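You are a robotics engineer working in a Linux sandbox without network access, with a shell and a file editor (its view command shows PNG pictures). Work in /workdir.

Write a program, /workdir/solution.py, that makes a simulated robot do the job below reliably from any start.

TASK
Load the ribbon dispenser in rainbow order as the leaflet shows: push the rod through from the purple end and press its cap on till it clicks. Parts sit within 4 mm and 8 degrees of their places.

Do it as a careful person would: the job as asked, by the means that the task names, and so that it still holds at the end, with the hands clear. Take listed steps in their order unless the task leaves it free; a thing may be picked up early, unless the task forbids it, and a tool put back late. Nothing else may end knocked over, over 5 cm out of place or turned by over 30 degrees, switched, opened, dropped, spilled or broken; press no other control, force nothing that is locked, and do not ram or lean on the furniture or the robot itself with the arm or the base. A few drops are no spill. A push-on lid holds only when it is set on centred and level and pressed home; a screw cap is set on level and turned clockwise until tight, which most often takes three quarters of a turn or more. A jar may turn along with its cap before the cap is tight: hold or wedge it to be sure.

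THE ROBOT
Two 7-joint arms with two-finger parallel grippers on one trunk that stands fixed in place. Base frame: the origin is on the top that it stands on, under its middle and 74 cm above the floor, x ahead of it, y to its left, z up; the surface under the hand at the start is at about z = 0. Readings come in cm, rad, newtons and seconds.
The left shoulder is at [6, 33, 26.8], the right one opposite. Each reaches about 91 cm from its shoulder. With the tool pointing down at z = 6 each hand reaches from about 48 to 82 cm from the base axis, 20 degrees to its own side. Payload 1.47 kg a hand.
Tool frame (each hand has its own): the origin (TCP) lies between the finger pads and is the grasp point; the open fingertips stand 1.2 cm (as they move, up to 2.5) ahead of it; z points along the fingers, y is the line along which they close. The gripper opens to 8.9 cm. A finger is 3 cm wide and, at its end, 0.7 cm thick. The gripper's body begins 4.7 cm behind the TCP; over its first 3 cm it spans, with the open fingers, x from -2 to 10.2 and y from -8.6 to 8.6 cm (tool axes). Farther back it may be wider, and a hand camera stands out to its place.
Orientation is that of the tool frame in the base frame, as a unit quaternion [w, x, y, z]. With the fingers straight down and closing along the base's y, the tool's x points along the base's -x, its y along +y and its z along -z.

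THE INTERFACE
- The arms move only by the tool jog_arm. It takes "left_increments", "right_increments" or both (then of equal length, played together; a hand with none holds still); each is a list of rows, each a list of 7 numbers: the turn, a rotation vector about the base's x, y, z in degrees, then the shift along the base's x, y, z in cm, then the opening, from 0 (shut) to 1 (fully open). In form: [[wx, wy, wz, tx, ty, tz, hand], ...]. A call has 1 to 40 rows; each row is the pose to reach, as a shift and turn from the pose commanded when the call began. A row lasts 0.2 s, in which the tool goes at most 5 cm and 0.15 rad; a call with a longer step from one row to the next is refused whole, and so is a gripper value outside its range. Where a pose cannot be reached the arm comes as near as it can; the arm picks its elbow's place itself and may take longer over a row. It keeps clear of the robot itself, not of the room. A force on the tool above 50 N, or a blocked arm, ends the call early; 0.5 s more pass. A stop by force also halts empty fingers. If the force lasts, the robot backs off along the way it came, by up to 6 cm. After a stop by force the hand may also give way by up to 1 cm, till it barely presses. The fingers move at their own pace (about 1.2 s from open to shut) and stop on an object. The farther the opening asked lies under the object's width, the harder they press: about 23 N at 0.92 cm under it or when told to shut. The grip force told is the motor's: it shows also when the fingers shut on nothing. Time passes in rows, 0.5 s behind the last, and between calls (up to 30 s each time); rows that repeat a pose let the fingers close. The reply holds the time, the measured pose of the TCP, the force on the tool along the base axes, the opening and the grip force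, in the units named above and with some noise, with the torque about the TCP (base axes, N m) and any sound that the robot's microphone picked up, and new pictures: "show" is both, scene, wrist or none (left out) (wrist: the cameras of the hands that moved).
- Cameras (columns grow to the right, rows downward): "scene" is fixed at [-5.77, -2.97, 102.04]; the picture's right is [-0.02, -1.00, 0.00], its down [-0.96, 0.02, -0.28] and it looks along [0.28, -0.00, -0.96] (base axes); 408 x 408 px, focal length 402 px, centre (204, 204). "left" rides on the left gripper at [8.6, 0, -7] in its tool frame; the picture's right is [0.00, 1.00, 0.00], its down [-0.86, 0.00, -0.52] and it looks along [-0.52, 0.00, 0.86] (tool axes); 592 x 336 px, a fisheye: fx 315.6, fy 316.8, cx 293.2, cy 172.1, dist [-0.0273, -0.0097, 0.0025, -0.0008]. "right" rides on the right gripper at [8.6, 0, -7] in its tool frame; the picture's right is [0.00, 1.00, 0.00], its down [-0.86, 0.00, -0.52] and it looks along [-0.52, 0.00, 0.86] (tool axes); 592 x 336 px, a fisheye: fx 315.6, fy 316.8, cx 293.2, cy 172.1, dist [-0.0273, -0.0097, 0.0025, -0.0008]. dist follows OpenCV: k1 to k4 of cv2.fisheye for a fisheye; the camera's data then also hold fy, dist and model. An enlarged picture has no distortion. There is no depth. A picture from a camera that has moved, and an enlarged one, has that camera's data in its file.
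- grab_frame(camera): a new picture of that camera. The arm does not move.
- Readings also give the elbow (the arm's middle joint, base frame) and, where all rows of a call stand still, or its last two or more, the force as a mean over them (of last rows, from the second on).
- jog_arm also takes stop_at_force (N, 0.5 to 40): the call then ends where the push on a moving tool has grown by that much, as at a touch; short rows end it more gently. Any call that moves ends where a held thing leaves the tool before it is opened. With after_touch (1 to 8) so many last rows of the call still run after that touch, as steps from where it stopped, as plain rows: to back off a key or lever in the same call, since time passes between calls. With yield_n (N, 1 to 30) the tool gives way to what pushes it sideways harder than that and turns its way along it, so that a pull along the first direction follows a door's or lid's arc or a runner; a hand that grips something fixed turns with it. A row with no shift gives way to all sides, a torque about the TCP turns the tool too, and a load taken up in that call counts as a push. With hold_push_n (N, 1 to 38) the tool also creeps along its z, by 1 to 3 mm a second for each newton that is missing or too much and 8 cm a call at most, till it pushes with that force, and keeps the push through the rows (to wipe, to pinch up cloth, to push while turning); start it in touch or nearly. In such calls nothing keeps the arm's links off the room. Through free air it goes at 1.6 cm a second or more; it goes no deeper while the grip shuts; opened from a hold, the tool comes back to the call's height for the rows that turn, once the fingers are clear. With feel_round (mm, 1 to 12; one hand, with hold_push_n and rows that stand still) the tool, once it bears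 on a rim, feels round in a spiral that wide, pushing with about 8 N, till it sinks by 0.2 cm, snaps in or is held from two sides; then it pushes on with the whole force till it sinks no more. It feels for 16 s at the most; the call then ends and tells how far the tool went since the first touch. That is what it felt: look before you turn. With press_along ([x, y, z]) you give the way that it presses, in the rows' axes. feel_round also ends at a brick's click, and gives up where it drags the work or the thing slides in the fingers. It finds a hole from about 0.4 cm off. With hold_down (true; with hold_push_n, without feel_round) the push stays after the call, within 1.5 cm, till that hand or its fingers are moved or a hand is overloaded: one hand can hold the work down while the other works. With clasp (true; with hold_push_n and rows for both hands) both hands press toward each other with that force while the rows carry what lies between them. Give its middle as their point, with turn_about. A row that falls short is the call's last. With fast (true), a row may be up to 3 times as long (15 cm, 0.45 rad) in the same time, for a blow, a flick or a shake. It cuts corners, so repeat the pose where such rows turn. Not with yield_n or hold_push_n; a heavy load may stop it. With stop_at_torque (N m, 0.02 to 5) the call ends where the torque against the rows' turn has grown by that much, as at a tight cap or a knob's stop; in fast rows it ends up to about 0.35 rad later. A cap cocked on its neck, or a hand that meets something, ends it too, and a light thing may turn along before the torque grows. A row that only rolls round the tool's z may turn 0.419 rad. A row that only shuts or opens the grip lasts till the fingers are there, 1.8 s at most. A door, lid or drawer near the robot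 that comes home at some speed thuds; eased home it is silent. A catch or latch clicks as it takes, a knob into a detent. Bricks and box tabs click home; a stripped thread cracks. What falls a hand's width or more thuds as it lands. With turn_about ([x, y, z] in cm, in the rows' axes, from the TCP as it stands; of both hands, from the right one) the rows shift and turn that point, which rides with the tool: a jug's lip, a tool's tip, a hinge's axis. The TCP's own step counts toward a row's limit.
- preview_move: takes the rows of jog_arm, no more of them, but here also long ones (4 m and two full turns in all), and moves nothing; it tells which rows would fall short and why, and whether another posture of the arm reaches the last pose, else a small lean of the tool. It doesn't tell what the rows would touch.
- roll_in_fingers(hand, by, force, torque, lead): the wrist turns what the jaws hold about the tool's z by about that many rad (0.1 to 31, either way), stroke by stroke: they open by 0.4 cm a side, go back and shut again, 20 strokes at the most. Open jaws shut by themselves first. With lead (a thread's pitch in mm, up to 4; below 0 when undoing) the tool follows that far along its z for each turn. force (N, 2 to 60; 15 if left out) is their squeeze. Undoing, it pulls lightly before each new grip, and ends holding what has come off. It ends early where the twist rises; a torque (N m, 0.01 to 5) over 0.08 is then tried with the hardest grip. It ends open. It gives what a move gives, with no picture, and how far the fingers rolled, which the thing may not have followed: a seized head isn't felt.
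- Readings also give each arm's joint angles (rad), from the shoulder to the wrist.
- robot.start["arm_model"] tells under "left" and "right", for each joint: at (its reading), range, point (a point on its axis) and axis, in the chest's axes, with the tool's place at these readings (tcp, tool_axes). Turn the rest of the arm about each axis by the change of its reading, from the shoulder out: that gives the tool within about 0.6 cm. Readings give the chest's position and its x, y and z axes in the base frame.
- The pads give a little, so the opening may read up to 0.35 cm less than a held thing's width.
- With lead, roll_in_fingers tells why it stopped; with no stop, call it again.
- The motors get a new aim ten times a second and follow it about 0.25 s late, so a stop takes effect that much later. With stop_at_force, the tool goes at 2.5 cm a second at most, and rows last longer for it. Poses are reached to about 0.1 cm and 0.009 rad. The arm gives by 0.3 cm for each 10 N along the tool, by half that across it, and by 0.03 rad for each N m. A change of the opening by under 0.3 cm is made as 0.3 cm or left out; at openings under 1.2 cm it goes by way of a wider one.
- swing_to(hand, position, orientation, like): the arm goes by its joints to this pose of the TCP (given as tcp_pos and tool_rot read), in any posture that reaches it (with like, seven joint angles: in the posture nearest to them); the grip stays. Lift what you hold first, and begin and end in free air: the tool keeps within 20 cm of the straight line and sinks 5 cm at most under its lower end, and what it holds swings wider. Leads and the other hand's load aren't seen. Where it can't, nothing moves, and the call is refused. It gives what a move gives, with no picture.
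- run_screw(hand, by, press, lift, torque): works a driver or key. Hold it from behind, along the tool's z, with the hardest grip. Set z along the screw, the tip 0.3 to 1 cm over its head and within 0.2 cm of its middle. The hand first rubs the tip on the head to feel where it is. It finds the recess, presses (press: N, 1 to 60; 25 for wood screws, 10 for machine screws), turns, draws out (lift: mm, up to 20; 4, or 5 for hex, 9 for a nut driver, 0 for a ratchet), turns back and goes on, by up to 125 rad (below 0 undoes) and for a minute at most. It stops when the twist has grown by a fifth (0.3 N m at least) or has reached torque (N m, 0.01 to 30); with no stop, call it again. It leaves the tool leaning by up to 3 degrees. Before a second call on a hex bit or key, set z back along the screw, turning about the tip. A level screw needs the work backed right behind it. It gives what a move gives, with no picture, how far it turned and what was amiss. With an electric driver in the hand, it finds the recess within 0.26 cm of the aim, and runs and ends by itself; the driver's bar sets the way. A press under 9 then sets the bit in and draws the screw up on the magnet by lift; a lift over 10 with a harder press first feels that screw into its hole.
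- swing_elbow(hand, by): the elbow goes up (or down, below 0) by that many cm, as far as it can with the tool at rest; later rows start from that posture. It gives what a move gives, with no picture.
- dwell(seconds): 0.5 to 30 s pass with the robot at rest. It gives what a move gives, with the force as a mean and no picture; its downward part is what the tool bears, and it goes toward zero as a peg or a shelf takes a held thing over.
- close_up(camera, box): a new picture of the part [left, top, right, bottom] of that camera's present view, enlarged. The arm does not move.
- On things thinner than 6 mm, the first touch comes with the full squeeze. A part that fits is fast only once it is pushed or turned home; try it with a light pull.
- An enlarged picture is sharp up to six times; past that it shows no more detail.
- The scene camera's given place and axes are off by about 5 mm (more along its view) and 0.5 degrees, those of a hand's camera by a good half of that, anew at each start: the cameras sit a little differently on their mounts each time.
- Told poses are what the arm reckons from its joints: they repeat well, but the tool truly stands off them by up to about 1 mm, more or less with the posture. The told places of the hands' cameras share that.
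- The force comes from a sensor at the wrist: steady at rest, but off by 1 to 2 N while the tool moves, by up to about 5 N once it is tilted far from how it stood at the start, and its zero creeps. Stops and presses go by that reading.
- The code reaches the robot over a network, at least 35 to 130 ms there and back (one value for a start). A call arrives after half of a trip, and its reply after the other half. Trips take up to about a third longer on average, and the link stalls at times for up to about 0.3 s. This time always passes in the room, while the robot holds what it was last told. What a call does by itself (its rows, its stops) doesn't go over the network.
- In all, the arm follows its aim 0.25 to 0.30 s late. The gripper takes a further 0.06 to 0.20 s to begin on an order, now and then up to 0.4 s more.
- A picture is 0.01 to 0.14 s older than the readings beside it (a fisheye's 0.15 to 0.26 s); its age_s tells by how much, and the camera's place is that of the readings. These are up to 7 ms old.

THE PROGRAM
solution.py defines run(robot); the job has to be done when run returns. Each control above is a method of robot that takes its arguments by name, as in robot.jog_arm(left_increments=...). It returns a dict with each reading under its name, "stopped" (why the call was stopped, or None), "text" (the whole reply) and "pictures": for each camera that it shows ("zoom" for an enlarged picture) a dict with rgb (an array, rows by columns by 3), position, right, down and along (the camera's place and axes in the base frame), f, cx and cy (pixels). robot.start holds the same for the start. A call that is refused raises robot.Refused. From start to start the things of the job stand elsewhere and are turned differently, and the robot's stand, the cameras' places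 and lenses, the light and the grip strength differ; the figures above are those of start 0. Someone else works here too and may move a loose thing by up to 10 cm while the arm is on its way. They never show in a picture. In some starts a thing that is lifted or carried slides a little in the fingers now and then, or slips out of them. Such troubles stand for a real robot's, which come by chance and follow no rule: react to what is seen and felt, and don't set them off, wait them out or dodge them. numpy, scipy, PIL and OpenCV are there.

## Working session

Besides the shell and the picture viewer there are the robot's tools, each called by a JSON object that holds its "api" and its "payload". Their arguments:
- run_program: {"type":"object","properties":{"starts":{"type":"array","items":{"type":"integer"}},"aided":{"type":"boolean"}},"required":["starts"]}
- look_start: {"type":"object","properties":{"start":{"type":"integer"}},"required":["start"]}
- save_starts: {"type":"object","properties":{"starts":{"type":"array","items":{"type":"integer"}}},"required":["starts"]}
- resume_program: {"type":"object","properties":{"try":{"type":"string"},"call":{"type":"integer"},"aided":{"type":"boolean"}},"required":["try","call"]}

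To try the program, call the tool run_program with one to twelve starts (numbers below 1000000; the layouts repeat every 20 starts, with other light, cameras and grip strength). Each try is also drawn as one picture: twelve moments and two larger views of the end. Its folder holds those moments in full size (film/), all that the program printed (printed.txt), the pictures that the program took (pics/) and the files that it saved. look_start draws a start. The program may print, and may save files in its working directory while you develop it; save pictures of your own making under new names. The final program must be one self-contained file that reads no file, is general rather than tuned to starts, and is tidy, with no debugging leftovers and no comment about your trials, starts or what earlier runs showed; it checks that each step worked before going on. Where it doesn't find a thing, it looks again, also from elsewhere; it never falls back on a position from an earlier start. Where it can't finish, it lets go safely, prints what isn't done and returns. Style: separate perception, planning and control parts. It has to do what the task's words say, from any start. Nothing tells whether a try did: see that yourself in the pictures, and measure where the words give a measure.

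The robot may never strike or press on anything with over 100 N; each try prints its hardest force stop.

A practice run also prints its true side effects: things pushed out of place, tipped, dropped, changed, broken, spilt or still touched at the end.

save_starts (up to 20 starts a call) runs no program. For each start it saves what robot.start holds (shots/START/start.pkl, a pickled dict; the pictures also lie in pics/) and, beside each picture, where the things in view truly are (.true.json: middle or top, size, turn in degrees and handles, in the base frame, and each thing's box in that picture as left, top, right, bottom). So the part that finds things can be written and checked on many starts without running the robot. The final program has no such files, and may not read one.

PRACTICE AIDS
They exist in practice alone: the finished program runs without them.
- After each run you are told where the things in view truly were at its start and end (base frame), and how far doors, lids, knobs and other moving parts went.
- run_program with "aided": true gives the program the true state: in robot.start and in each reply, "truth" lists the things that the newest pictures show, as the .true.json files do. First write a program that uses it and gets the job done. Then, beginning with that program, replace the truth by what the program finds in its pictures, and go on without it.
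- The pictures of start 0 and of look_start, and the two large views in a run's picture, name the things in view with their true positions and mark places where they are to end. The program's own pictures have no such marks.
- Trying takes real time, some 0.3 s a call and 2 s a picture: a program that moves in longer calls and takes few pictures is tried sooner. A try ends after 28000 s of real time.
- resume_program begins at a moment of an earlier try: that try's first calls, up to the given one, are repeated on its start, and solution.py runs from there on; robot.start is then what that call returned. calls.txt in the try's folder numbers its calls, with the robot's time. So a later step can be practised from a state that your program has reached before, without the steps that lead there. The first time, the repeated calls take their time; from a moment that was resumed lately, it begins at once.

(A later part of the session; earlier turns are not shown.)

```bash
cd /workdir; ls /tmp/bash_jobs.1000/91146018acd9; cat /tmp/bash_jobs.1000/91146018acd9/rc 2>/dev/null; ps aux | grep q10 | head; cat v/a.txt; echo ----; cat v/b.txt; cat q10.py; wc -l src/*
```

```text
pid
stderr
stdout
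waiter
agent     7229  0.0  0.0   4320  2676 ?        S    18:57   0:00 grep q10
028_start35:1 67s cra 0.69 red 0.60 ora 0.51 ora* 0.50 ([36.51 16.71 4.26] heading 98.6 slope 1.9 9s) yel 0.55 yel* 0.56 ([38.42 -3.98 4.11] heading 98.1 slope 1.4 11s) gre 0.54 gre* 0.54 ([36.98 11.36 4.18] heading 98.2 slope -3.2 10s) blu 0.26 blu* 0.35 ([33.13 0.74 2.40] heading -174.3 slope 35.7 14s) rod 0.63 cap 0.71 [] ['blue']
028_start35:2 139s cra 0.66 red 0.64 ora 0.45 ora* 0.46 ([36.50 16.67 4.24] heading 97.3 slope 2.5 19s) yel 0.56 yel* 0.57 ([38.41 -4.13 4.09] heading 95.9 slope -2.7 18s) gre 0.54 gre* 0.54 ([37.02 11.40 4.27] heading 96.0 slope 0.3 20s) blu 0.24 blu* 0.62 ([32.73 0.65 2.42] heading -174.3 slope 54.0 25s) rod 0.63 cap 0.67 [] ['blue']
028_start36:0 95s cra 0.69 red 0.53 red* 0.53 ([42.72 1.64 4.07] heading 106.6 slope -0.4 7s) ora 0.48 ora* 0.49 ([38.05 16.49 4.01] heading 107.7 slope -0.5 9s) yel 0.51 yel* 0.50 ([44.31 -3.33 4.04] heading 106.1 slope -0.9 10s) gre 0.49 gre* 0.54 ([39.62 11.53 4.00] heading 107.8 slope 0.8 10s) blu 0.55 blu* 0.55 ([41.22 6.28 3.99] heading -75.7 slope 7.7 12s) rod 0.49 rod* 0.48 ([31.25 -28.19 1.94] heading 91.9 slope 0.1 25s) cap 0.75 [] []
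028_start38:0 89s cra 0.65 red 0.61 ora 0.51 ora* 0.52 ([42.31 -2.45 4.32] heading 61.2 slope -0.4 11s) yel 0.53 yel* 0.53 ([32.30 -20.67 4.29] heading 60.5 slope -1.9 8s) gre 0.54 gre* 0.54 ([39.80 -6.97 4.31] heading 61.9 slope 0.9 11s) blu 0.54 blu* 0.54 ([37.30 -11.54 4.34] heading 61.6 slope 0.5 11s) rod 0.57 rod* 0.55 ([16.26 -23.63 2.14] heading 57.3 slope 1.5 27s) cap 0.79 [] []
028_start38:1 130s cra 0.11 cra* 0.15 ([14.69 0.48 -1.81] heading 2.1 slope 2.7 40s) red 0.35 red* 0.35 ([30.05 27.06 5.59] heading -87.9 slope 18.5 8s) ora 0.27 ora* 0.27 ([30.18 25.75 5.86] heading 88.8 slope 10.2 8s) yel 0.41 yel* 0.36 ([30.05 21.89 4.25] heading 89.4 slope -3.3 13s) gre 0.45 gre* 0.47 ([30.08 19.24 4.33] heading 90.0 slope -4.1 14s) blu 0.44 blu* 0.46 ([30.01 16.32 4.34] heading 89.9 slope -10.6 17s) rod 0.64 cap 0.78 ['cradle', 'orange'] []
028_start20:0 101s cra 0.76 red 0.55 red* 0.56 ([40.89 -21.59 4.24] heading -58.8 slope 7.0 7s) ora 0.58 ora* 0.57 ([32.39 -8.21 4.12] heading 122.6 slope -0.5 9s) yel 0.47 yel* 0.45 ([43.56 -25.54 4.10] heading 125.8 slope 3.8 6s) gre 0.56 gre* 0.57 ([35.21 -12.55 4.19] heading 121.9 slope 0.8 8s) blu 0.58 blu* 0.58 ([38.04 -17.02 4.17] heading -57.7 slope 2.0 12s) rod 0.49 rod* 0.50 ([21.94 -25.67 1.85] heading 82.3 slope -2.5 36s) cap 0.80 [] []
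----
028_start22:0 76s cra 0.80 red 0.54 red* 0.55 ([44.93 10.61 4.12] heading 87.7 slope 1.9 9s) ora 0.42 ora* 0.36 ([45.97 25.38 4.31] heading 76.1 slope -9.5 7s) yel 0.56 yel* 0.56 ([44.65 5.33 4.06] heading 85.6 slope -2.9 12s) gre 0.55 gre* 0.55 ([45.63 20.77 4.05] heading 84.7 slope -4.7 10s) blu 0.59 blu* 0.58 ([45.29 15.66 4.09] heading 84.4 slope -2.2 11s) rod 0.62 cap 0.66 [] []
028_start22:1 115s cra 0.11 cra* 0.70 ([34.17 16.89 -0.12] heading -93.6 slope 0.1 32s) red 0.52 red* 0.41 ([34.53 22.28 4.28] heading 86.8 slope 2.7 8s) ora 0.50 ora* 0.29 ([34.17 18.83 5.36] heading -88.7 slope 36.9 10s) yel 0.49 yel* 0.49 ([34.19 16.71 4.05] heading 85.4 slope -4.3 10s) gre 0.52 gre* 0.48 ([34.05 13.90 4.22] heading 84.9 slope -9.2 13s) blu 0.62 rod 0.83 cap 0.74 [] []
028_start24:0 121s cra 0.72 red 0.56 red* 0.56 ([36.73 -10.56 4.15] heading 86.2 slope 0.3 9s) ora 0.55 ora* 0.56 ([37.49 4.87 4.15] heading 84.8 slope -4.2 15s) yel 0.55 yel* 0.55 ([36.51 -15.82 4.06] heading 85.2 slope -2.5 11s) gre 0.59 gre* 0.59 ([37.22 -0.20 4.21] heading 86.9 slope 0.2 13s) blu 0.59 blu* 0.59 ([36.98 -5.41 4.16] heading 86.0 slope -0.5 13s) rod 0.59 rod* 0.58 ([23.81 -8.06 1.93] heading 88.7 slope 1.9 33s) cap 0.69 [] []
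027_start3:1 75s cra 0.77 red 0.59 red* 0.58 ([33.63 1.64 4.07] heading 74.6 slope -0.8 9s) ora 0.50 ora* 0.51 ([38.11 16.47 3.94] heading 73.3 slope -4.2 8s) yel 0.56 yel* 0.56 ([32.15 -3.32 4.03] heading 73.8 slope -1.6 12s) gre 0.49 gre* 0.46 ([36.59 11.26 4.02] heading 71.9 slope -8.8 9s) blu 0.60 blu* 0.61 ([35.12 6.62 4.06] heading 74.8 slope -1.1 13s) rod 0.61 cap 0.71 [] []
027_start3:3 126s cra 0.72 red 0.59 red* 0.58 ([33.63 1.64 4.05] heading 74.4 slope -0.5 10s) ora 0.50 ora* 0.51 ([38.10 16.48 3.96] heading 73.3 slope -4.3 11s) yel 0.55 yel* 0.55 ([32.14 -3.31 4.04] heading 74.1 slope -1.7 13s) gre 0.48 gre* 0.45 ([36.59 11.25 4.03] heading 72.1 slope -9.0 14s) blu 0.59 blu* 0.59 ([35.12 6.62 4.07] heading 74.3 slope -1.1 15s) rod 0.59 rod* 0.61 ([14.98 -8.69 1.86] heading 92.9 slope -0.4 36s) cap 0.70 [] []
exec(open('dev.py').read())
_b=best_fit
def best_fit(name,*a):
    t=time.time(); r=_b(name,*a); LOG.append('%s%s %.2f'%(name[:3],'*' if a[5]==8 else '',r[0])+(' (%s %.0fs)'%(r[1],time.time()-t) if a[5]==8 else '')); return r
for a in sys.argv[1:]:
    run,i=a.split(':'); rig,w0,V=survey_case(run,int(i)); LOG=[]; w=World(); w.seated=w0.seated; t=time.time(); w.survey(V)
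    print(a,'%.0fs'%(time.time()-t),' '.join(LOG),w.missing,[n for n in w.poses if leans(n,w.poses[n])],flush=True)
  136 src/a_geom.py
  107 src/b_models.py
  208 src/c_view.py
  305 src/d_find.py
   84 src/e_kin.py
  278 src/f_plan.py
  140 src/g_control.py
  477 src/h_task.py
   10 src/head.py
 1745 total
```

```bash
cd /workdir; cat src/head.py src/a_geom.py src/b_models.py src/c_view.py
```

```text
import collections
import contextlib
import functools
import itertools

import cv2
import numpy as np
from scipy import ndimage
from scipy.spatial import ConvexHull
from scipy.spatial.transform import Rotation
# ---------------------------------------------------------------- geometry

X, Y, Z = np.eye(3)


def unit(v):
    return v / np.linalg.norm(v, axis=-1, keepdims=True)


def turn(vector):
    """The rotation matrix of a rotation vector in rad."""
    return cv2.Rodrigues(np.array(vector, float))[0]


def turn_vector(rotation):
    return Rotation.from_matrix(rotation).as_rotvec()


def wrap(angle):
    return (angle + np.pi) % (2 * np.pi) - np.pi


class Pose:
    """A place p (cm) and a rotation R, whose columns are the axes."""

    def __init__(self, p=(0, 0, 0), R=np.eye(3)):
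        self.p, self.R = np.array(p, float), np.array(R, float)

    @staticmethod
    def level(p, yaw):
        return Pose(p, turn(Z * yaw))

    def __mul__(self, other):
        return Pose(self(other.p), self.R @ other.R)

    def __call__(self, points):
        return np.asarray(points, float) @ self.R.T + self.p

    def __repr__(self):
        return "[%.2f %.2f %.2f] heading %.1f slope %.1f" % (
            *self.p, np.degrees(self.yaw), np.degrees(np.arcsin(np.clip(self.axis[2], -1, 1))))

    @property
    def inverse(self):
        return Pose(-self.R.T @ self.p, self.R.T)

    @property
    def axis(self):
        return self.R[:, 0]

    @property
    def yaw(self):
        return np.arctan2(self.R[1, 0], self.R[0, 0])

    @property
    def on_end(self):
        return abs(self.axis[2]) > 0.9

    @property
    def upright(self):
        """Rolled about its x so that its z points up as far as it can."""
        return self if self.on_end else self * Pose(R=turn(X * np.arctan2(-self.R[2, 1], self.R[2, 2])))

    def shifted(self, by):
        return Pose(self.p + by, self.R)

    def nudged(self, change):
        """Shifted by change[:3] and turned by change[3:], both in its own axes."""
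        return self * Pose(change[:3], turn(change[3:]))

    def apart(self, other):
        """The distance (cm) and the angle (rad) to another pose."""
        return np.linalg.norm(self.p - other.p), np.linalg.norm(turn_vector(self.R.T @ other.R))


class Solid:
    """A convex body of one colour, with the edges that a picture can show."""

    def __init__(self, corners, colour=None, traced=True):
        self.corners, self.colour, self.traced = np.array(corners, float), colour, traced
        hull = ConvexHull(self.corners)
        self.planes, face = np.unique(hull.equations.round(5) + 0.0, axis=0, return_inverse=True)
        face = face.ravel()
        edges = [(*np.delete(triangle, k), face[i], face[j])
                 for i, triangle in enumerate(hull.simplices) for k, j in enumerate(hull.neighbors[i])
                 if i < j and hull.equations[i, :3] @ hull.equations[j, :3] < 0.9999]
        self.edges = np.array(edges)


def box(x, y, z, colour=None, traced=True):
    return Solid([(a, b, c) for a in x for b in y for c in z], colour, traced)


def lathe(profile, sides, colour=None, traced=True):
    """A prism about the x axis, flat on top; the profile lists (x, distance of the flats)."""
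    angles = (np.arange(sides) + 0.5) * 2 * np.pi / sides
    corner = 1 / np.cos(np.pi / sides) if sides < 12 else 1
    return Solid([(x, r * corner * np.sin(a), r * corner * np.cos(a)) for x, r in profile for a in angles],
                 colour, traced)


class Shape:
    """A group of solids, which may shift against each other by play, with sample points along their edges."""

    def __init__(self, solids, spacing=0.3, play=0.03):
        self.solids, self.play = solids, play
        self.corners = np.concatenate([s.corners for s in solids])
        self.middle = (self.corners.min(axis=0) + self.corners.max(axis=0)) / 2
        self.radius = np.linalg.norm(self.corners - self.middle, axis=1).max()
        samples = []
        for solid in (s for s in solids if s.traced):
            for a, b, one, other in solid.edges:
                start, line = solid.corners[a], solid.corners[b] - solid.corners[a]
                count = max(1, round(np.linalg.norm(line) / spacing))
                samples += [(start + line * (k + 0.5) / count, unit(line),
                             solid.planes[one, :3], solid.planes[other, :3]) for k in range(count)]
        self.points, self.tangents, self.normal_a, self.normal_b = np.reshape(samples, (-1, 4, 3)).swapaxes(0, 1)
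        self.sharp = np.sum(self.normal_a * self.normal_b, axis=1) < 0.85


def cast(bodies, origin, rays):
    """Distance and colour of what each unit ray meets first among bodies, a list of (shape, pose)."""
    depth, colour = np.full(len(rays), np.inf), np.full(len(rays), "", object)
    for shape, pose in bodies:
        start, local = pose.inverse(origin), rays @ pose.R
        if np.linalg.norm(np.cross(local, shape.middle - start), axis=1).min(initial=np.inf) > shape.radius:
            continue
        for solid in shape.solids:
            slope = local @ solid.planes[:, :3].T
            slope[slope == 0] = 1e-12
            reach = -(solid.planes[:, :3] @ start + solid.planes[:, 3]) / slope
            enter = np.where(slope < 0, reach, -np.inf).max(axis=1)
            leave = np.where(slope > 0, reach, np.inf).min(axis=1)
            hit = (enter > 0) & (enter < leave) & (enter < depth)
            depth[hit], colour[hit] = enter[hit], solid.colour or "plain"
    return depth, colour
# ---------------------------------------------------------------- the things and the robot, in cm
# Every part has its x along the rod's line: the cradle's toward its purple wall, the rod's from the
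# middle of its knob toward its tip, and the cap's toward its hole.

RAINBOW = ("red", "orange", "yellow", "green", "blue")  # from the white wall to the purple one
SLOT_PITCH, AXLE_HEIGHT = 2.6, 4.2
WALL_INSIDE, WALL_OUTSIDE, WALL_WIDTH, TROUGH_WIDTH = 6.35, 7.25, 6.3, 6.0
SPOOL_RADIUS, SPOOL_HALF = 2.7, 1.05
KNOB_RADIUS, KNOB_HALF, SHAFT_RADIUS, ROD_REACH = 1.205, 1.3, 0.405, 17.15
FULL_GAP, FINGER_HALF = 8.9, 1.65
# The robot's own post with its bracket and the bases of its arms, as round columns: x, y, radius, height.
FIXTURES = ((-0.7, 0, 2.8, 40), (0, 0, 5, 10), (5.5, 0.9, 2.2, 10.3), (5.5, -0.9, 2.2, 10.3),
            (6, 33, 8.2, 40), (6, -33, 8.2, 40))
HAND_CAMERA = Pose([8.6, 0, -7], np.column_stack([Y, unit(np.array([-0.8564, 0, -0.5164])),
                                                  unit(np.array([-0.5164, 0, 0.8564]))]))


def disc(x, radius, height=0.0, colour=None):
    """A circle drawn on a face that looks along x, away from the part's middle."""
    return Solid(lathe([(x - 0.005, radius), (x + 0.005, radius)], 20).corners + Z * height, colour)


def cradle_shape():
    solids = [box((-7.5, 7.5), (-3.6, 3.6), (0, 1.25), traced=False)]
    for side, colour in ((1, "purple"), (-1, None)):
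        solids.append(box((side * WALL_INSIDE, side * WALL_OUTSIDE), (-WALL_WIDTH / 2, WALL_WIDTH / 2), (1.25, 5.8), colour))
        solids.append(Solid([(x, side * y, z) for x in (-WALL_OUTSIDE - 0.01, WALL_OUTSIDE + 0.01)
                             for y, z in ((3.0, 1.25), (3.0, 2.7), (2.5, 2.7), (0.5, 1.27))]))
        solids += [disc(x, 0.72 if x == max(side * WALL_INSIDE, side * WALL_OUTSIDE) else 0.46, AXLE_HEIGHT, colour)
                   for x in (side * WALL_INSIDE, side * WALL_OUTSIDE)]
    for k in (-1.5, -0.5, 0.5, 1.5):
        solids.append(Solid([(k * SLOT_PITCH + side * x, y, z) for side in (1, -1) for y in (-2.2, 2.2)
                             for x, z in ((0.155, 1.3), (0.155, 3.17), (0.055, 3.6))]))
    return Shape(solids)


def spool_shape(colour):
    solids = [lathe([(-0.93, 2.55), (0.93, 2.55)], 36, colour)]
    solids += [lathe([(side * 0.93, SPOOL_RADIUS), (side * SPOOL_HALF, SPOOL_RADIUS)], 36) for side in (1, -1)]
    for side in (1, -1):
        solids += [disc(side * SPOOL_HALF, 2.11, colour=colour), disc(side * (SPOOL_HALF + 0.01), 1.31),
                   disc(side * (SPOOL_HALF + 0.02), 0.8)]
    return Shape(solids)


KNOB = lathe([(-KNOB_HALF, 1.02), (-1.1, KNOB_RADIUS), (1.21, KNOB_RADIUS), (KNOB_HALF, 1.12)], 8, "purple")
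SHAFT = lathe([(KNOB_HALF, SHAFT_RADIUS), (ROD_REACH - 0.35, SHAFT_RADIUS), (ROD_REACH, 0.17)], 24)
SHAPES = {"cradle": cradle_shape(), **{colour: spool_shape(colour) for colour in RAINBOW},
          "rod": Shape([KNOB, SHAFT], 0.2), "cap": Shape([KNOB, disc(KNOB_HALF, 0.64, colour="purple")], 0.15)}
# The ways in which a part can lie: the height of its origin, and how far its x dips.
LIES = {"cradle": [(0, 0)], "rod": [(2.0, 0), (1.25, 0.05)], "cap": [(KNOB_RADIUS, 0), (KNOB_HALF, -np.pi / 2)],
        **{colour: [(AXLE_HEIGHT, 0), (SPOOL_RADIUS, 0), (SPOOL_HALF, -np.pi / 2)] for colour in RAINBOW}}
# The dips to look for where a part leans on something.
LEANS = {"cradle": (-0.15, 0, 0.15), "rod": (-0.3, -0.2, -0.1, 0, 0.1, 0.2, 0.3),
         **dict.fromkeys(("cap", *RAINBOW), (0, -0.4, -0.8, -1.2))}
ABOVE_TABLE = {"rod": 1.55, **dict.fromkeys(RAINBOW, 3.45)}  # a part whose origin is higher lies on something

# How far rod and cap travel from where they first catch to where they belong.
TRAVEL = {"rod": ROD_REACH - KNOB_HALF, "cap": ROD_REACH - KNOB_HALF - 2 * WALL_OUTSIDE}
END_FOR_END = Pose.level([0, 0, 0], np.pi)


def home(name):
    """Where a part belongs, in the cradle's frame."""
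    if name in RAINBOW:
        return Pose([(RAINBOW.index(name) - 2) * SLOT_PITCH, 0, AXLE_HEIGHT])
    side = 1 if name == "rod" else -1
    return Pose.level([side * (WALL_OUTSIDE + KNOB_HALF), 0, AXLE_HEIGHT], np.pi * (name == "rod"))


@functools.cache
def loaded_cradle(seated):
    """The cradle with these parts in it."""
    parts = [Solid(home(name)(solid.corners), solid.colour) for name in seated for solid in SHAPES[name].solids[:3]]
    return Shape(SHAPES["cradle"].solids + parts, play=0.1) if parts else SHAPES["cradle"]


def fingertip(gap):
    """How far the fingertips stand ahead of the TCP; they swing on links."""
    return float(np.interp(gap, (0, 0.8, 2.4, 3.5, 5.3, 6.5, 7.7, 8.9), (2.43, 2.5, 2.53, 2.47, 2.24, 2, 1.66, 1.2)))


@functools.cache
def hand_shape(gap):
    """The gripper with its camera and wrist, in the tool's frame."""
    tip, inner = fingertip(gap), gap / 2
    knuckle, behind = np.interp(gap, (0, 2.4, 5.3, 8.9), (5.6, 6.5, 7.6, 8.8)), np.interp(gap, (2.4, 8.9), (4.2, 6.4))
    boxes = [((-2.2, 2.2), (-5.4, 5.4), (-4.2, -7.5)), ((-5.6, 4), (-5.4, 5.4), (-7.5, -13)),
             ((7, 11.2), (-2.2, 2.2), (-6.4, -12)), ((-4.5, 4.5), (-4.5, 4.5), (-13, -30))]
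    solids = [box(*sides, "hand") for sides in boxes]
    for side in (1, -1):
        link = [(inner + 0.6, tip - 2), (inner + 1.5, tip - 2), (inner - 0.3, tip - 5), (knuckle, -behind),
                (knuckle, -behind - 2), (0, -7)]
        solids += [box((-FINGER_HALF, FINGER_HALF), (side * (inner - 0.05), side * (inner + 0.7)), (tip, tip - 4.1), "hand"),
                   Solid([(x, side * y, z) for x in (-1.5, 1.5) for y, z in link], "hand")]
    return Shape(solids, 1.0)


def finger_outline():
    """The ends of the open fingers, exactly as their own camera sees them."""
    solids = []
    for side in (1, -1):
        for width, tip, inner, outer in ((1.41, 1.09, 4.44, 4.64), (1.65, 1.05, 4.64, 5.12)):
            solids.append(Solid([(sign * x, side * y, z) for sign in (1, -1) for y in (inner, outer)
                                 for x, z in ((width - 0.17, tip), (width, tip - 0.17), (width, -2))], "black"))
        solids.append(box((-1.7, 1.7), (side * 4.8, side * 6), (-0.5, -4), "hand", False))
    return Shape(solids, 0.08, 0)
# ---------------------------------------------------------------- perception: pictures and edge fitting

# Middle of the hue (degrees), its half width, and the least saturation.
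PAINTS = {"red": (0, 13, 0.45), "orange": (23.5, 6.5, 0.62), "yellow": (49, 8, 0.55), "green": (125, 35, 0.28),
          "blue": (219, 20, 0.36), "purple": (308, 34, 0.24), "wood": (34, 7, 0.36)}


class View:
    """One picture with its camera. Pixel centres lie at whole numbers."""

    def __init__(self, picture, mount, hands=()):
        self.rgb, self.hands = picture["rgb"].astype(np.float32) * mount.balance, list(hands)
        axes = np.column_stack([picture["right"], picture["down"], picture["along"]])
        self.told = Pose(picture["position"], Rotation.from_matrix(axes).as_matrix())
        self.mount = mount
        self.focal = np.array([picture["f"], picture.get("fy", picture["f"])], float)
        self.centre = np.array([picture["cx"], picture["cy"]], float) - 0.5
        self.bend = picture["dist"] if picture.get("model") == "fisheye" else None
        self.size = np.array(self.rgb.shape[1::-1])
        self.smooth = cv2.GaussianBlur(self.rgb, (0, 0), 0.7)
        self.hsv = cv2.cvtColor(self.smooth / 255, cv2.COLOR_RGB2HSV)
        self.paints = {}

    @property
    def pose(self):
        return self.told.nudged(self.mount.error)

    def bent(self, angle):
        return angle * np.polyval([*self.bend[::-1], 1], angle ** 2)

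    def project(self, points, pose=None):
        local = (pose or self.pose).inverse(points)
        if self.bend is None:
            return self.centre + self.focal * local[..., :2] / np.maximum(local[..., 2:], 1e-3)
        side = np.linalg.norm(local[..., :2], axis=-1, keepdims=True) + 1e-9
        angle = np.minimum(np.arctan2(side, local[..., 2:]), 1.45)
        return self.centre + self.focal * local[..., :2] / side * self.bent(angle)

    def rays(self, pixels):
        flat = (np.asarray(pixels, float) - self.centre) / self.focal
        if self.bend is not None:
            bent = np.linalg.norm(flat, axis=-1, keepdims=True) + 1e-9
            angles = np.linspace(0, 1.45, 200)
            flat = flat / bent * np.tan(np.interp(bent, self.bent(angles), angles))
        return unit(np.concatenate([flat, np.ones_like(flat[..., :1])], axis=-1)) @ self.pose.R.T

    def on_level(self, pixels, height):
        eye, rays = self.pose.p, self.rays(pixels)
        return eye + rays * (height - eye[2]) / np.minimum(rays[..., 2:], -1e-3)

    def holds(self, pixels, margin=0):
        return np.all((pixels >= margin) & (pixels <= self.size - 1 - margin), axis=-1)

    def clear(self):
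        """1 where no hand is in the way, else 0."""
        coarse = np.stack(np.meshgrid(*(np.arange(0, n, 4) + 1.5 for n in self.size)), axis=-1)
        free = np.isinf(cast(self.hands, self.pose.p, self.rays(coarse.reshape(-1, 2)))[0]).reshape(coarse.shape[:2])
        free = cv2.erode(free.astype(np.float32), np.ones((3, 3)))
        return cv2.resize(free, tuple(self.size), interpolation=cv2.INTER_NEAREST)

    def shows(self, pixels):
        return self.holds(pixels) * sample(self.clear, pixels)

    def pixels_per_cm(self, point):
        return self.focal[0] / np.linalg.norm(point - self.pose.p)

    def paint(self, colour):
        """How surely each pixel has this colour, from 0 to 1."""
        if colour == "black":
            return np.clip(3 - 5 * self.hsv[..., 2] / np.median(self.hsv[..., 2]), 0, 1)
        if colour not in self.paints:
            middle, width, least = PAINTS[colour]
            hue, saturation, value = np.moveaxis(self.hsv, 2, 0)
            off = np.abs((hue - middle + 180) % 360 - 180)
            self.paints[colour] = (np.clip((width - off) / (0.4 * width) + 0.5, 0, 1)
                                   * np.clip((saturation - least) / 0.12 + 0.5, 0, 1)
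                                   * np.clip(value / 0.03 - 1, 0, 1)).astype(np.float32)
        return self.paints[colour]


class Mount:
    """How a camera sits off its told place: a shift (cm) and a turn (rad) in its own axes."""

    def __init__(self, shift, angle):
        self.error, self.balance = np.zeros(6), np.ones(3, np.float32)
        self.spread = np.array([shift] * 3 + [angle] * 3)


def sample(image, pixels):
    flat = pixels.reshape(-1, pixels.shape[-2], 2).astype(np.float32)
    values = cv2.remap(image, flat, None, cv2.INTER_LINEAR, borderMode=cv2.BORDER_REPLICATE)
    return values.reshape(pixels.shape[:-1] + image.shape[2:])


class Edges:
    """The edge points of a shape that one view should show, and where the picture has them."""

    def __init__(self, view, shape, pose, others, reach, painted_only):
        self.view, eye = view, view.pose.p
        self.tolerance = max(1.5, shape.play * view.pixels_per_cm(pose(shape.middle)))
        to_eye = pose.inverse(eye) - shape.points
        faces_a, faces_b = (np.sum(n * to_eye, axis=1) > 0 for n in (shape.normal_a, shape.normal_b))
        pixels = view.project(pose(shape.points))
        index = np.flatnonzero(((faces_a != faces_b) | (shape.sharp & faces_a)) & view.holds(pixels, 3))
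        bodies, lines = [(shape, pose), *others, *view.hands], pose(shape.points[index]) - eye
        index = index[cast(bodies, eye, unit(lines))[0] > np.linalg.norm(lines, axis=1) - 0.05]
        pixels = pixels[index]
        along = unit(view.project(pose(shape.points[index] + 0.01 * shape.tangents[index])) - pixels + 1e-9)
        across = along[:, ::-1] * [1, -1]
        before, behind = (cast(bodies, eye, view.rays(pixels + side * across))[1] for side in (-1.5, 1.5))
        own = {s.colour for s in shape.solids if s.colour not in (None, "hand")}
        painted = (before != behind) & np.array([a in own or b in own for a, b in zip(before, behind)], bool)
        keep = (painted | (not painted_only)) & (before != "hand") & (behind != "hand")
        self.index, self.points, self.painted = index[keep], shape.points[index[keep]], painted[keep]
        self.across, self.found, self.weight = across[keep], pixels[keep], np.zeros(keep.sum())
        self.expected, self.merit = self.found, np.zeros((keep.sum(), 1))
        if keep.any():
            self.search(along[keep], before[keep], behind[keep], own, int(np.ceil(reach)))

    def search(self, along, before, behind, own, reach):
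        steps = np.arange(-reach - 3, reach + 4)
        line = self.found[:, None] + steps[:, None] * self.across[:, None]
        rgb = np.mean([sample(self.view.smooth, line + k * along[:, None]) for k in (-1.5, 0, 1.5)], axis=0)
        rise = np.linalg.norm(rgb[:, 2:] - rgb[:, :-2], axis=2)
        merit = np.where(self.painted[:, None], 0, rise[:, 2:-2] / (rise[:, 2:-2] + 12))
        for colour in own:
            sign = self.painted * ((behind == colour).astype(float) - (before == colour))
            paint = sample(self.view.paint(colour), line)
            step = sign[:, None] * (paint[:, 6:] + paint[:, 5:-1] - paint[:, 1:-5] - paint[:, :-6]) / 2
            merit += np.clip(step - 0.15, 0, 1) * rise[:, 2:-2] / (rise[:, 2:-2] + 6)
        merit *= (rise[:, 2:-2] >= rise[:, 1:-3]) & (rise[:, 2:-2] >= rise[:, 3:-1]) & (rise[:, 2:-2] > 3)
        best = np.argmax(merit * np.exp(-0.7 * (steps[3:-3] / reach) ** 2), axis=1)
        rows = np.arange(len(best))
        low, peak, high = (rise[rows, best + k] for k in (1, 2, 3))
        offset = steps[3:-3][best] + np.clip(0.5 * (high - low) / np.maximum(2 * peak - low - high, 1e-6), -1, 1)
        self.found = self.found + offset[:, None] * self.across
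        self.merit = np.minimum(2 * merit, 1)
        self.weight = self.merit[rows, best]

    def votes(self, pose, shifts, blur):
        """For each small shift of the shape, how many of its edges come to lie on edges of the picture."""
        slope = [np.sum((self.view.project(pose(self.points + 0.01 * axis)) - self.expected) * self.across, axis=1) / 0.01
                 for axis in np.eye(3)]
        steps = np.arange(self.merit.shape[1])
        near = np.max(self.merit[:, None] * np.exp(-((steps[:, None] - steps) / blur) ** 2), axis=2)
        index = np.clip(np.round(shifts @ slope + steps.mean()), 0, steps[-1]).astype(int)
        return near[np.arange(len(near)), index].sum(axis=1)

    def misfit(self, pose, camera=None):
        """In pixels, across each edge."""
        return np.sum((self.view.project(pose(self.points), camera) - self.found) * self.across, axis=1)

    def support(self, pose):
        """The share of the edges found where they should be, or nan if the view shows too few."""
        good = self.weight * np.exp(-(self.misfit(pose) / self.tolerance) ** 2)
        if self.painted.sum() < 10:
            return good.mean() if len(good) > 80 else np.nan
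        return np.sqrt(good.mean() * good[self.painted].mean())


def solve(misfit, weight, change, freedom, scale):
    """Improves the change of a pose so that misfit(change) gets small, outliers aside."""
    for _ in range(3):
        residual = misfit(change)
        trust = weight / (1 + (residual / scale) ** 2) ** 2 / np.maximum(scale, 1.5) ** 2
        slope = np.array([(misfit(change + 1e-4 * step) - residual) / 1e-4 for step in np.eye(6)])
        stiffness = np.asarray(freedom) ** -2.0
        change = change - np.linalg.solve((slope * trust) @ slope.T + np.diag(stiffness),
                                          (slope * trust) @ residual + stiffness * change)
    return change


def vote(shape, pose, views, freedom, slack, others):
    """The pose shifted, by up to slack, to where most of the shape's edges meet edges of the views."""
    limits = np.minimum(slack, 1.5 * freedom[:3])
    shifts = np.array(list(itertools.product(*(np.linspace(-limit, limit, 2 * int(limit / 0.08) + 1) for limit in limits))))
    votes = 0
    for view in views:
        zoom = view.pixels_per_cm(pose(shape.middle))
        votes += Edges(view, shape, pose, others, 1.2 * slack * zoom, False).votes(pose, shifts, max(1.5, 0.1 * zoom))
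    return pose * Pose(shifts[np.argmax(votes)])


def fit(shape, pose, views, freedom, slack, others=()):
    """Moves a shape, which may be off by slack (cm), onto its edges in the views. freedom is the spread of its
    shifts and turns. Returns the pose and, for each view, the share of its edges that the picture bears out."""
    change, zooms = np.zeros(6), np.array([view.pixels_per_cm(pose(shape.middle)) for view in views])
    while True:
        reaches = np.maximum(slack * zooms, 2)
        edges = [Edges(view, shape, pose.nudged(change), others, reach, slack > 0.45)
                 for view, reach in zip(views, reaches)]
        scale = np.concatenate([np.full(len(e.weight), max(0.7, reach / 3)) for e, reach in zip(edges, reaches)])
        change = solve(lambda x: np.concatenate([e.misfit(pose.nudged(x)) for e in edges]),
                       np.concatenate([e.weight for e in edges]), change, freedom, scale)
        if reaches.max() <= 2.5 or slack < 1.5 * shape.play:
            return pose.nudged(change), np.array([e.support(pose.nudged(change)) for e in edges])
        slack *= 0.55


def calibrate(view, tool):
    """Finds how a hand's camera sits on its mount from the open fingers in its picture."""
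    shape, mount = finger_outline(), view.mount
    for reach in (16, 12, 8, 5, 3, 2):
        edges = Edges(view, shape, tool, (), reach, True)
        mount.error = solve(lambda x: edges.misfit(tool, view.told.nudged(x)), edges.weight, mount.error,
                            mount.spread, max(0.7, reach / 3))
    return edges.support(tool)
```

```bash
cd /workdir; cat src/d_find.py
```

```text
# ---------------------------------------------------------------- perception: finding the parts

CELL = 0.5
GRID = np.stack(np.meshgrid(np.arange(-8, 66, CELL), np.arange(-52, 52, CELL), [0], indexing="ij"), axis=-1)[:, :, 0]
LEAST_MERIT, SURE_MERIT = 0.3, 0.6
# How freely a fit may shift and turn a part: in the table's axes, or in the tool's.
ON_TABLE = ((1, 1, 0.08), (0.003, 0.003, 0.2))
LOOSE = ((0.5, 0.5, 0.3), (0.02, 0.02, 0.2))
LEANING = ((0.5, 0.5, 0.5), (0.15, 0.15, 0.2))
IN_HAND = ((0.5, 0.1, 0.4), (0.005, 0.15, 0.03))


def freedom_of(spreads, pose):
    """The same in the part's own axes."""
    return np.sqrt(np.square(spreads) @ np.square(pose.R)).ravel()


def leans(name, pose):
    if name == "cradle":
        return pose.R[2, 2] < 0.9993 or pose.p[2] > 0.6
    return min(abs(abs(np.arcsin(np.clip(pose.axis[2], -1, 1))) - abs(dip)) for _, dip in LIES[name]) > 0.07


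def usual_freedom(name, pose):
    return freedom_of(LEANING if leans(name, pose) else ON_TABLE if name == "cradle" else LOOSE, pose)


def colour_of(name):
    return name if name in RAINBOW else "purple"


@functools.cache
def painted_part(name):
    """The solid that gives a part its colour."""
    return Shape([next(s for s in SHAPES[name].solids if s.colour == colour_of(name))])


def bodies(poses, but=None):
    return [(SHAPES[name], pose) for name, pose in poses.items() if name != but]


def cells(points):
    return (points - GRID[0, 0]) / CELL


def footprint(corners):
    outline = cv2.convexHull(cells(corners)[:, 1::-1].round().astype(np.int32))
    return cv2.fillConvexPoly(np.zeros(GRID.shape[:2], np.uint8), outline, 1) > 0


def around(name, pose):
    """The distance of each cell of the grid from a part's footprint."""
    return ndimage.distance_transform_edt(~footprint(pose(SHAPES[name].corners))) * CELL


def bare_pixels(view):
    """The smooth stretches of the picture that have the tint of the largest one, which is table."""
    soft = np.log(cv2.GaussianBlur(view.rgb, (0, 0), 1.2) + 12)
    tint = cv2.GaussianBlur(soft - soft.mean(axis=2, keepdims=True), (0, 0), 1.2)
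    rough = np.hypot(*np.gradient(soft.mean(axis=2))) + 2 * np.linalg.norm(np.gradient(tint, axis=(0, 1)), axis=(0, 3))
    labels, count = ndimage.label(ndimage.binary_opening(rough < 0.025, np.ones((4, 4))) & (view.clear > 0))
    sizes = np.bincount(labels.ravel())
    tints = np.column_stack([np.bincount(labels.ravel(), tint[..., k].ravel()) for k in range(3)]) / sizes[:, None]
    table = tints[1 + sizes[1:].argmax()]
    alike = (np.linalg.norm(tints - table, axis=1) < 0.02) & (sizes > 300) & (np.arange(count + 1) > 0)
    bare = alike[labels] & (np.linalg.norm(tint - table, axis=2) < 0.06)
    return cv2.dilate(bare.astype(np.float32), np.ones((5, 5)))


def bare_table(views):
    """The cells of the grid that some view shows as bare table."""
    places = [view.project(GRID) for view in views]
    return np.any([view.holds(at) & (sample(bare_pixels(view), at) > 0.5) for view, at in zip(views, places)], axis=0)


def rising(taken):
    """A likely bound on the height of unknown things: they rise steeply from their outline, and the large ones
    lean away from the robot and have sheer sides."""
    large = ndimage.maximum_filter(ndimage.minimum_filter(taken, 21), 31) & taken
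    depth = np.array(list(itertools.accumulate(large, lambda run, row: (run + 1.0) * row)))
    depth = np.maximum(large * ndimage.maximum_filter1d(depth, 9, axis=1), ndimage.distance_transform_edt(taken))
    return np.maximum(1.8 * CELL * depth, 2.4)


def clutter(views, bare, known, ceiling):
    """The height of whatever else stands on the table, as far as no ceiling is known for it. What lies only close
    beside a known part is its shadow."""
    seen, covered = False, False
    for view in views:
        mask = np.zeros(view.rgb.shape[:2], np.float32)
        for shape, pose in bodies(known):
            for solid in shape.solids:
                cv2.fillConvexPoly(mask, cv2.convexHull(view.project(pose(solid.corners)).round().astype(np.int32)), 1)
        pixels = view.project(GRID)
        shown, hidden = view.shows(pixels) > 0.5, sample(cv2.dilate(mask, np.ones((9, 9))), pixels) > 0.5
        seen, covered = seen | (shown & ~hidden), covered | (shown & hidden)
    near = np.any([np.linalg.norm(GRID - [x, y, 0], axis=-1) < radius + 2.5 for x, y, radius, _ in FIXTURES], axis=0)
    taken = ndimage.binary_opening(~bare & (seen | ~covered) & ~near & (GRID[..., 0] > 6), np.ones((3, 3)))
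    shade = np.any([around(name, pose) < 3 for name, pose in known.items()], axis=0)
    taken = ndimage.binary_dilation(taken & ~shade, np.ones((3, 3)), 6, mask=taken)
    return taken * np.where(np.isinf(ceiling), rising(taken & np.isinf(ceiling)), ceiling)


def spots(views, colour, heights, region):
    """The points at these heights over a region on whose colour the views agree, the surest first."""
    points, shares = np.array([GRID + Z * height for height in heights]), []
    for level in points:
        painted, seen = 0, 0.3
        for view in views:
            pixels = view.project(level)
            shown = view.shows(pixels)
            painted, seen = painted + shown * sample(view.paint(colour), pixels), seen + shown
        shares.append(ndimage.gaussian_filter(painted / seen, 1))
    shares = np.array(shares)
    peaks = (shares == ndimage.maximum_filter(shares, 7)) & (shares > 0.3) & region
    return points[peaks][np.argsort(-shares[peaks])]


def likeness(name, shape, pose, views, others, shifts=np.zeros((1, 3))):
    """For each shift of the part, how well its colour as the model has it covers that in the views: 0 to 1."""
    part, common, joint = painted_part(name), 0, 30
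    lattice = np.mgrid[-1:1:21j, -1:1:21j].reshape(2, -1).T
    for view in views:
        middle = view.project(pose(part.middle))
        pixels = middle + lattice * 1.2 * part.radius * view.pixels_per_cm(pose(part.middle))
        pixels = pixels[view.shows(pixels) > 0.5]
        depth, colour = cast([(shape, pose)], view.pose.p, view.rays(pixels))
        nearest, its_colour = cast(others, view.pose.p, view.rays(pixels))
        telling = np.where(np.isinf(depth), its_colour != colour_of(name), depth < nearest)
        if telling.any():
            meant = colour[telling] == colour_of(name)
            moved = pixels[telling] + (view.project(pose(part.middle) + shifts) - middle)[:, None]
            paint = sample(view.paint(colour_of(name)), moved)
            common, joint = common + paint @ meant, joint + meant.sum() + paint @ ~meant
    return common / joint + np.zeros(len(shifts))


def best_shifted(name, shape, poses, views, others, shifts):
    """Of these poses with these shifts the one with the most likeness, and that likeness."""
    scores = np.array([likeness(name, shape, pose, views, others, shifts) for pose in poses])
    which, shift = np.unravel_index(scores.argmax(), scores.shape)
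    return scores.max(), poses[which].shifted(shifts[shift])


def lying_guesses(name, shape, views, others, region):
    """Rough poses of a part with their likeness, for each way in which it can lie."""
    part, shifts = painted_part(name), np.mgrid[-1.2:1.2:7j, -1.2:1.2:7j, 0:1].reshape(3, -1).T
    for height, dip in LIES[name]:
        lie, yaws = Pose(Z * height, turn(Y * dip)), np.radians(np.arange(0, 180, 15) if abs(dip) < 1 else [0])
        for place in spots(views, colour_of(name), [lie(part.corners)[:, 2].max() - 0.2], region)[:6 if name == "cradle" else 3]:
            poses = [Pose.level((place - Pose.level(0 * Z, yaw)(lie(part.middle))) * [1, 1, 0], yaw) * lie for yaw in yaws]
            score, pose = best_shifted(name, shape, poses, views, others, shifts)
            yield score, pose
            if name == "cradle":
                yield score, pose * Pose.level(2 * part.middle * [1, 1, 0], np.pi)


def leaning_guesses(name, shape, views, others, region):
    """The same for a part that leans on something, at any height."""
    middle, shifts = painted_part(name).middle, np.mgrid[-1:1:7j, -1:1:7j, -2:0.4:7j].reshape(3, -1).T
    for place in spots(views, colour_of(name), np.arange(1.5, 10), region)[:5 if colour_of(name) == "purple" else 2]:
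        for dip in LEANS[name]:
            poses = [Pose.level(place, yaw) * Pose(R=turn(Y * dip)) * Pose(-middle) for yaw in np.radians(np.arange(0, 360, 18))]
            score, pose = best_shifted(name, shape, poses, views, others, shifts)
            yield score, pose
            if name == "cradle":
                yield score, Pose.level(pose(middle), pose.yaw + np.pi) * Pose(R=turn(Y * dip)) * Pose(-middle)


def along_wood(views, pose):
    """The rod turned about its knob to where the most wood shows along its shaft, and the share of wood."""
    yaws, reach = np.radians(np.arange(0, 360, 1.5)), np.linspace(2, ROD_REACH - 0.5, 20)[:, None]
    points = pose.p + np.column_stack([np.cos(yaws), np.sin(yaws), np.full(len(yaws), pose.axis[2])])[:, None] * reach
    wood, seen = 0, 2
    for view in views:
        pixels = view.project(points)
        shown = view.shows(pixels)
        wood, seen = wood + np.sum(shown * sample(view.paint("wood"), pixels), axis=1), seen + shown.sum(axis=1)
    best = np.argmax(ndimage.gaussian_filter1d(wood / seen, 2, mode="wrap"))
    return Pose(pose.p, turn(Z * (yaws[best] - pose.yaw)) @ pose.R), (wood / seen)[best]


def end_contrast(view, cap):
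    """Which end of the cap faces the view (1, -1, or 0 for neither), and how even that face looks, from 0 to 1."""
    ring = np.array([[0, r * np.sin(a), r * np.cos(a)] for r in (0.15, 0.35, 0.55, 0.75) for a in np.arange(12) * np.pi / 6])
    for end in (1, -1):
        face = X * end * KNOB_HALF
        if end * cap.axis @ unit(view.pose.p - cap(face)) > 0.2:
            light = cv2.GaussianBlur(view.hsv[..., 2], (0, 0), 0.04 * view.pixels_per_cm(cap.p))
            dark, bright = np.percentile(sample(light, view.project(cap(face + ring))), [10, 90])
            return end, dark / (bright + 1e-3)
    return 0, 1


def cap_is_backwards(views, cap):
    """Whether the views show the hole where the cap's back should be, and the other way round."""
    faces = [end_contrast(view, cap) for view in views if view.shows(view.project([cap.p]))[0] > 0.5]
    return sum(end * (evenness - 0.72) for end, evenness in faces) > 0


def best_fit(name, shape, views, known, guesses, freedom, tries, hints=()):
    """Fits a part from the likeliest guesses and hints. Returns the best merit, from 0 to 1, and its pose."""
    others, middle, results = bodies(known, name), painted_part(name).middle, []
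    taken = [pose(painted_part(other).middle) for other, pose in known.items() if colour_of(other) == colour_of(name)]
    ranked = [(score, *(along_wood(views, pose) if name == "rod" else (pose, 1))) for score, pose in guesses
              if all(np.linalg.norm(pose(middle) - place) > 1.8 for place in taken)]
    ranked += [(likeness(name, shape, pose, views, others)[0], pose, 1) for pose in hints]
    ranked = sorted((entry for entry in ranked if entry[2] > 0.5), key=lambda entry: -entry[0] * entry[2])
    for score, pose, wood in ranked[:tries]:
        near = [view for view in views if view.shows(view.project(pose([middle])))[0]]
        if near and score > max(0.2, 0.75 * ranked[0][0]):
            pose, support = fit(shape, pose, near, freedom(pose), 0.9, others)
            support = np.nansum(support) / (np.isfinite(support).sum() + 0.3)
            results.append((np.sqrt(support * likeness(name, shape, pose, near, others)[0]) * wood, pose))
    return max(results, key=lambda pair: pair[0], default=(0, None))


def find(name, shape, views, known, region, hints=()):
    """Looks for a part in a region of the table and at the poses hinted; known holds the other parts' poses.
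    Returns its pose or None."""
    scene = name, shape, views, bodies(known, name), region
    merit, pose = best_fit(name, shape, views, known, lying_guesses(*scene), functools.partial(usual_freedom, name), 4, hints)
    if merit < SURE_MERIT:
        leaning = best_fit(name, shape, views, known, leaning_guesses(*scene), functools.partial(freedom_of, LEANING), 8)
        merit, pose = leaning if leaning[0] > merit + 0.05 else (merit, pose)
    if merit <= LEAST_MERIT:
        return None
    pose = pose * END_FOR_END if name == "cap" and cap_is_backwards(views, pose) else pose
    return pose if name == "cradle" else pose.upright


def off_home(name, pose, cradle):
    """How far a part is from its place in the cradle, and how far its axis is off."""
    place = cradle * home(name)
    along = pose.axis @ place.axis
    return np.linalg.norm(pose.p - place.p), np.arccos(min(abs(along) if name != "rod" else along, 1))


def in_rainbow_order(views, cradle):
    """Whether the views show each spool's colour in its slot."""
    poses = {"cradle": cradle, **{name: cradle * home(name) for name in RAINBOW}}
    return all(likeness(name, SHAPES[name], poses[name], views, bodies(poses, name))[0] > 0.3 for name in RAINBOW)


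def way_to_go(name, pose, cradle):
    """How far the rod or the cap is short of its place if it has caught on the rod's line, else None."""
    local = (cradle * home(name)).inverse(pose.p)
    return -local[0] if np.hypot(*local[1:]) < 0.8 and -0.7 < -local[0] < TRAVEL[name] + 0.3 else None


class World:
    """What is known of the table: the poses of the loose parts, what sits in the cradle, and the height of all else."""

    def __init__(self):
        self.poses, self.seated, self.clutter = {}, (), np.zeros(GRID.shape[:2])
        self.ceiling = np.full(GRID.shape[:2], np.inf)

    @property
    def missing(self):
        return [name for name in SHAPES if name not in (*self.poses, *self.seated)]

    def shape(self, name):
        return loaded_cradle(self.seated) if name == "cradle" else SHAPES[name]

    def bodies(self, but=None):
        return [(self.shape(name), pose) for name, pose in self.poses.items() if name != but]

    def seat(self, name):
        self.poses.pop(name, None)
        self.seated = tuple(other for other in SHAPES if other in (*self.seated, name))

    def unseat(self, name):
        self.seated = tuple(other for other in self.seated if other != name)
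        self.poses[name] = self.poses["cradle"] * home(name)

    def caught(self, name):
        """Whether the rod or the cap hangs part of the way in."""
        return (name in TRAVEL and {name, "cradle"} <= self.poses.keys()
                and way_to_go(name, self.poses[name], self.poses["cradle"]) is not None)

    def on_a_rest(self, name):
        return (name in self.poses and not self.caught(name) and not leans(name, self.poses[name])
                and self.poses[name].p[2] > ABOVE_TABLE.get(name, np.inf))

    def survey(self, views):
        """Finds all parts anew; earlier poses only serve as hints."""
        bare, found = bare_table(views), {}
        region = (ndimage.distance_transform_edt(~bare) * CELL < 5) & (GRID[..., 0] > 3)
        for name in SHAPES:
            hints = [self.poses[name]] if name in self.poses else []
            if "cradle" in found:
                hints += [found["cradle"] * home(name) * Pose(-X * short) for short in np.arange(TRAVEL.get(name, 1))]
            pose = find(name, self.shape(name), views, found, region, hints)
            if pose is not None:
                found[name] = pose
        self.poses, self.seated = dict(found), ()
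        for name in filter(self.caught, found):
            self.poses[name] = found["cradle"] * home(name) * Pose(-X * way_to_go(name, found[name], found["cradle"]))
        for name in found.keys() - {"cradle"} if "cradle" in found else ():
            if np.all(np.less(off_home(name, self.poses[name], found["cradle"]), (0.4 if name in TRAVEL else 0.6, 0.2))):
                self.seat(name)
        for name in filter(self.on_a_rest, found):
            self.ceiling[(around(name, found[name]) < 3) & np.isinf(self.ceiling)] = LIES[name][0][0] - 0.4
        unsupported = {name: pose for name, pose in found.items() if not self.on_a_rest(name)}
        self.clutter = clutter(views, bare, unsupported, self.ceiling)
```

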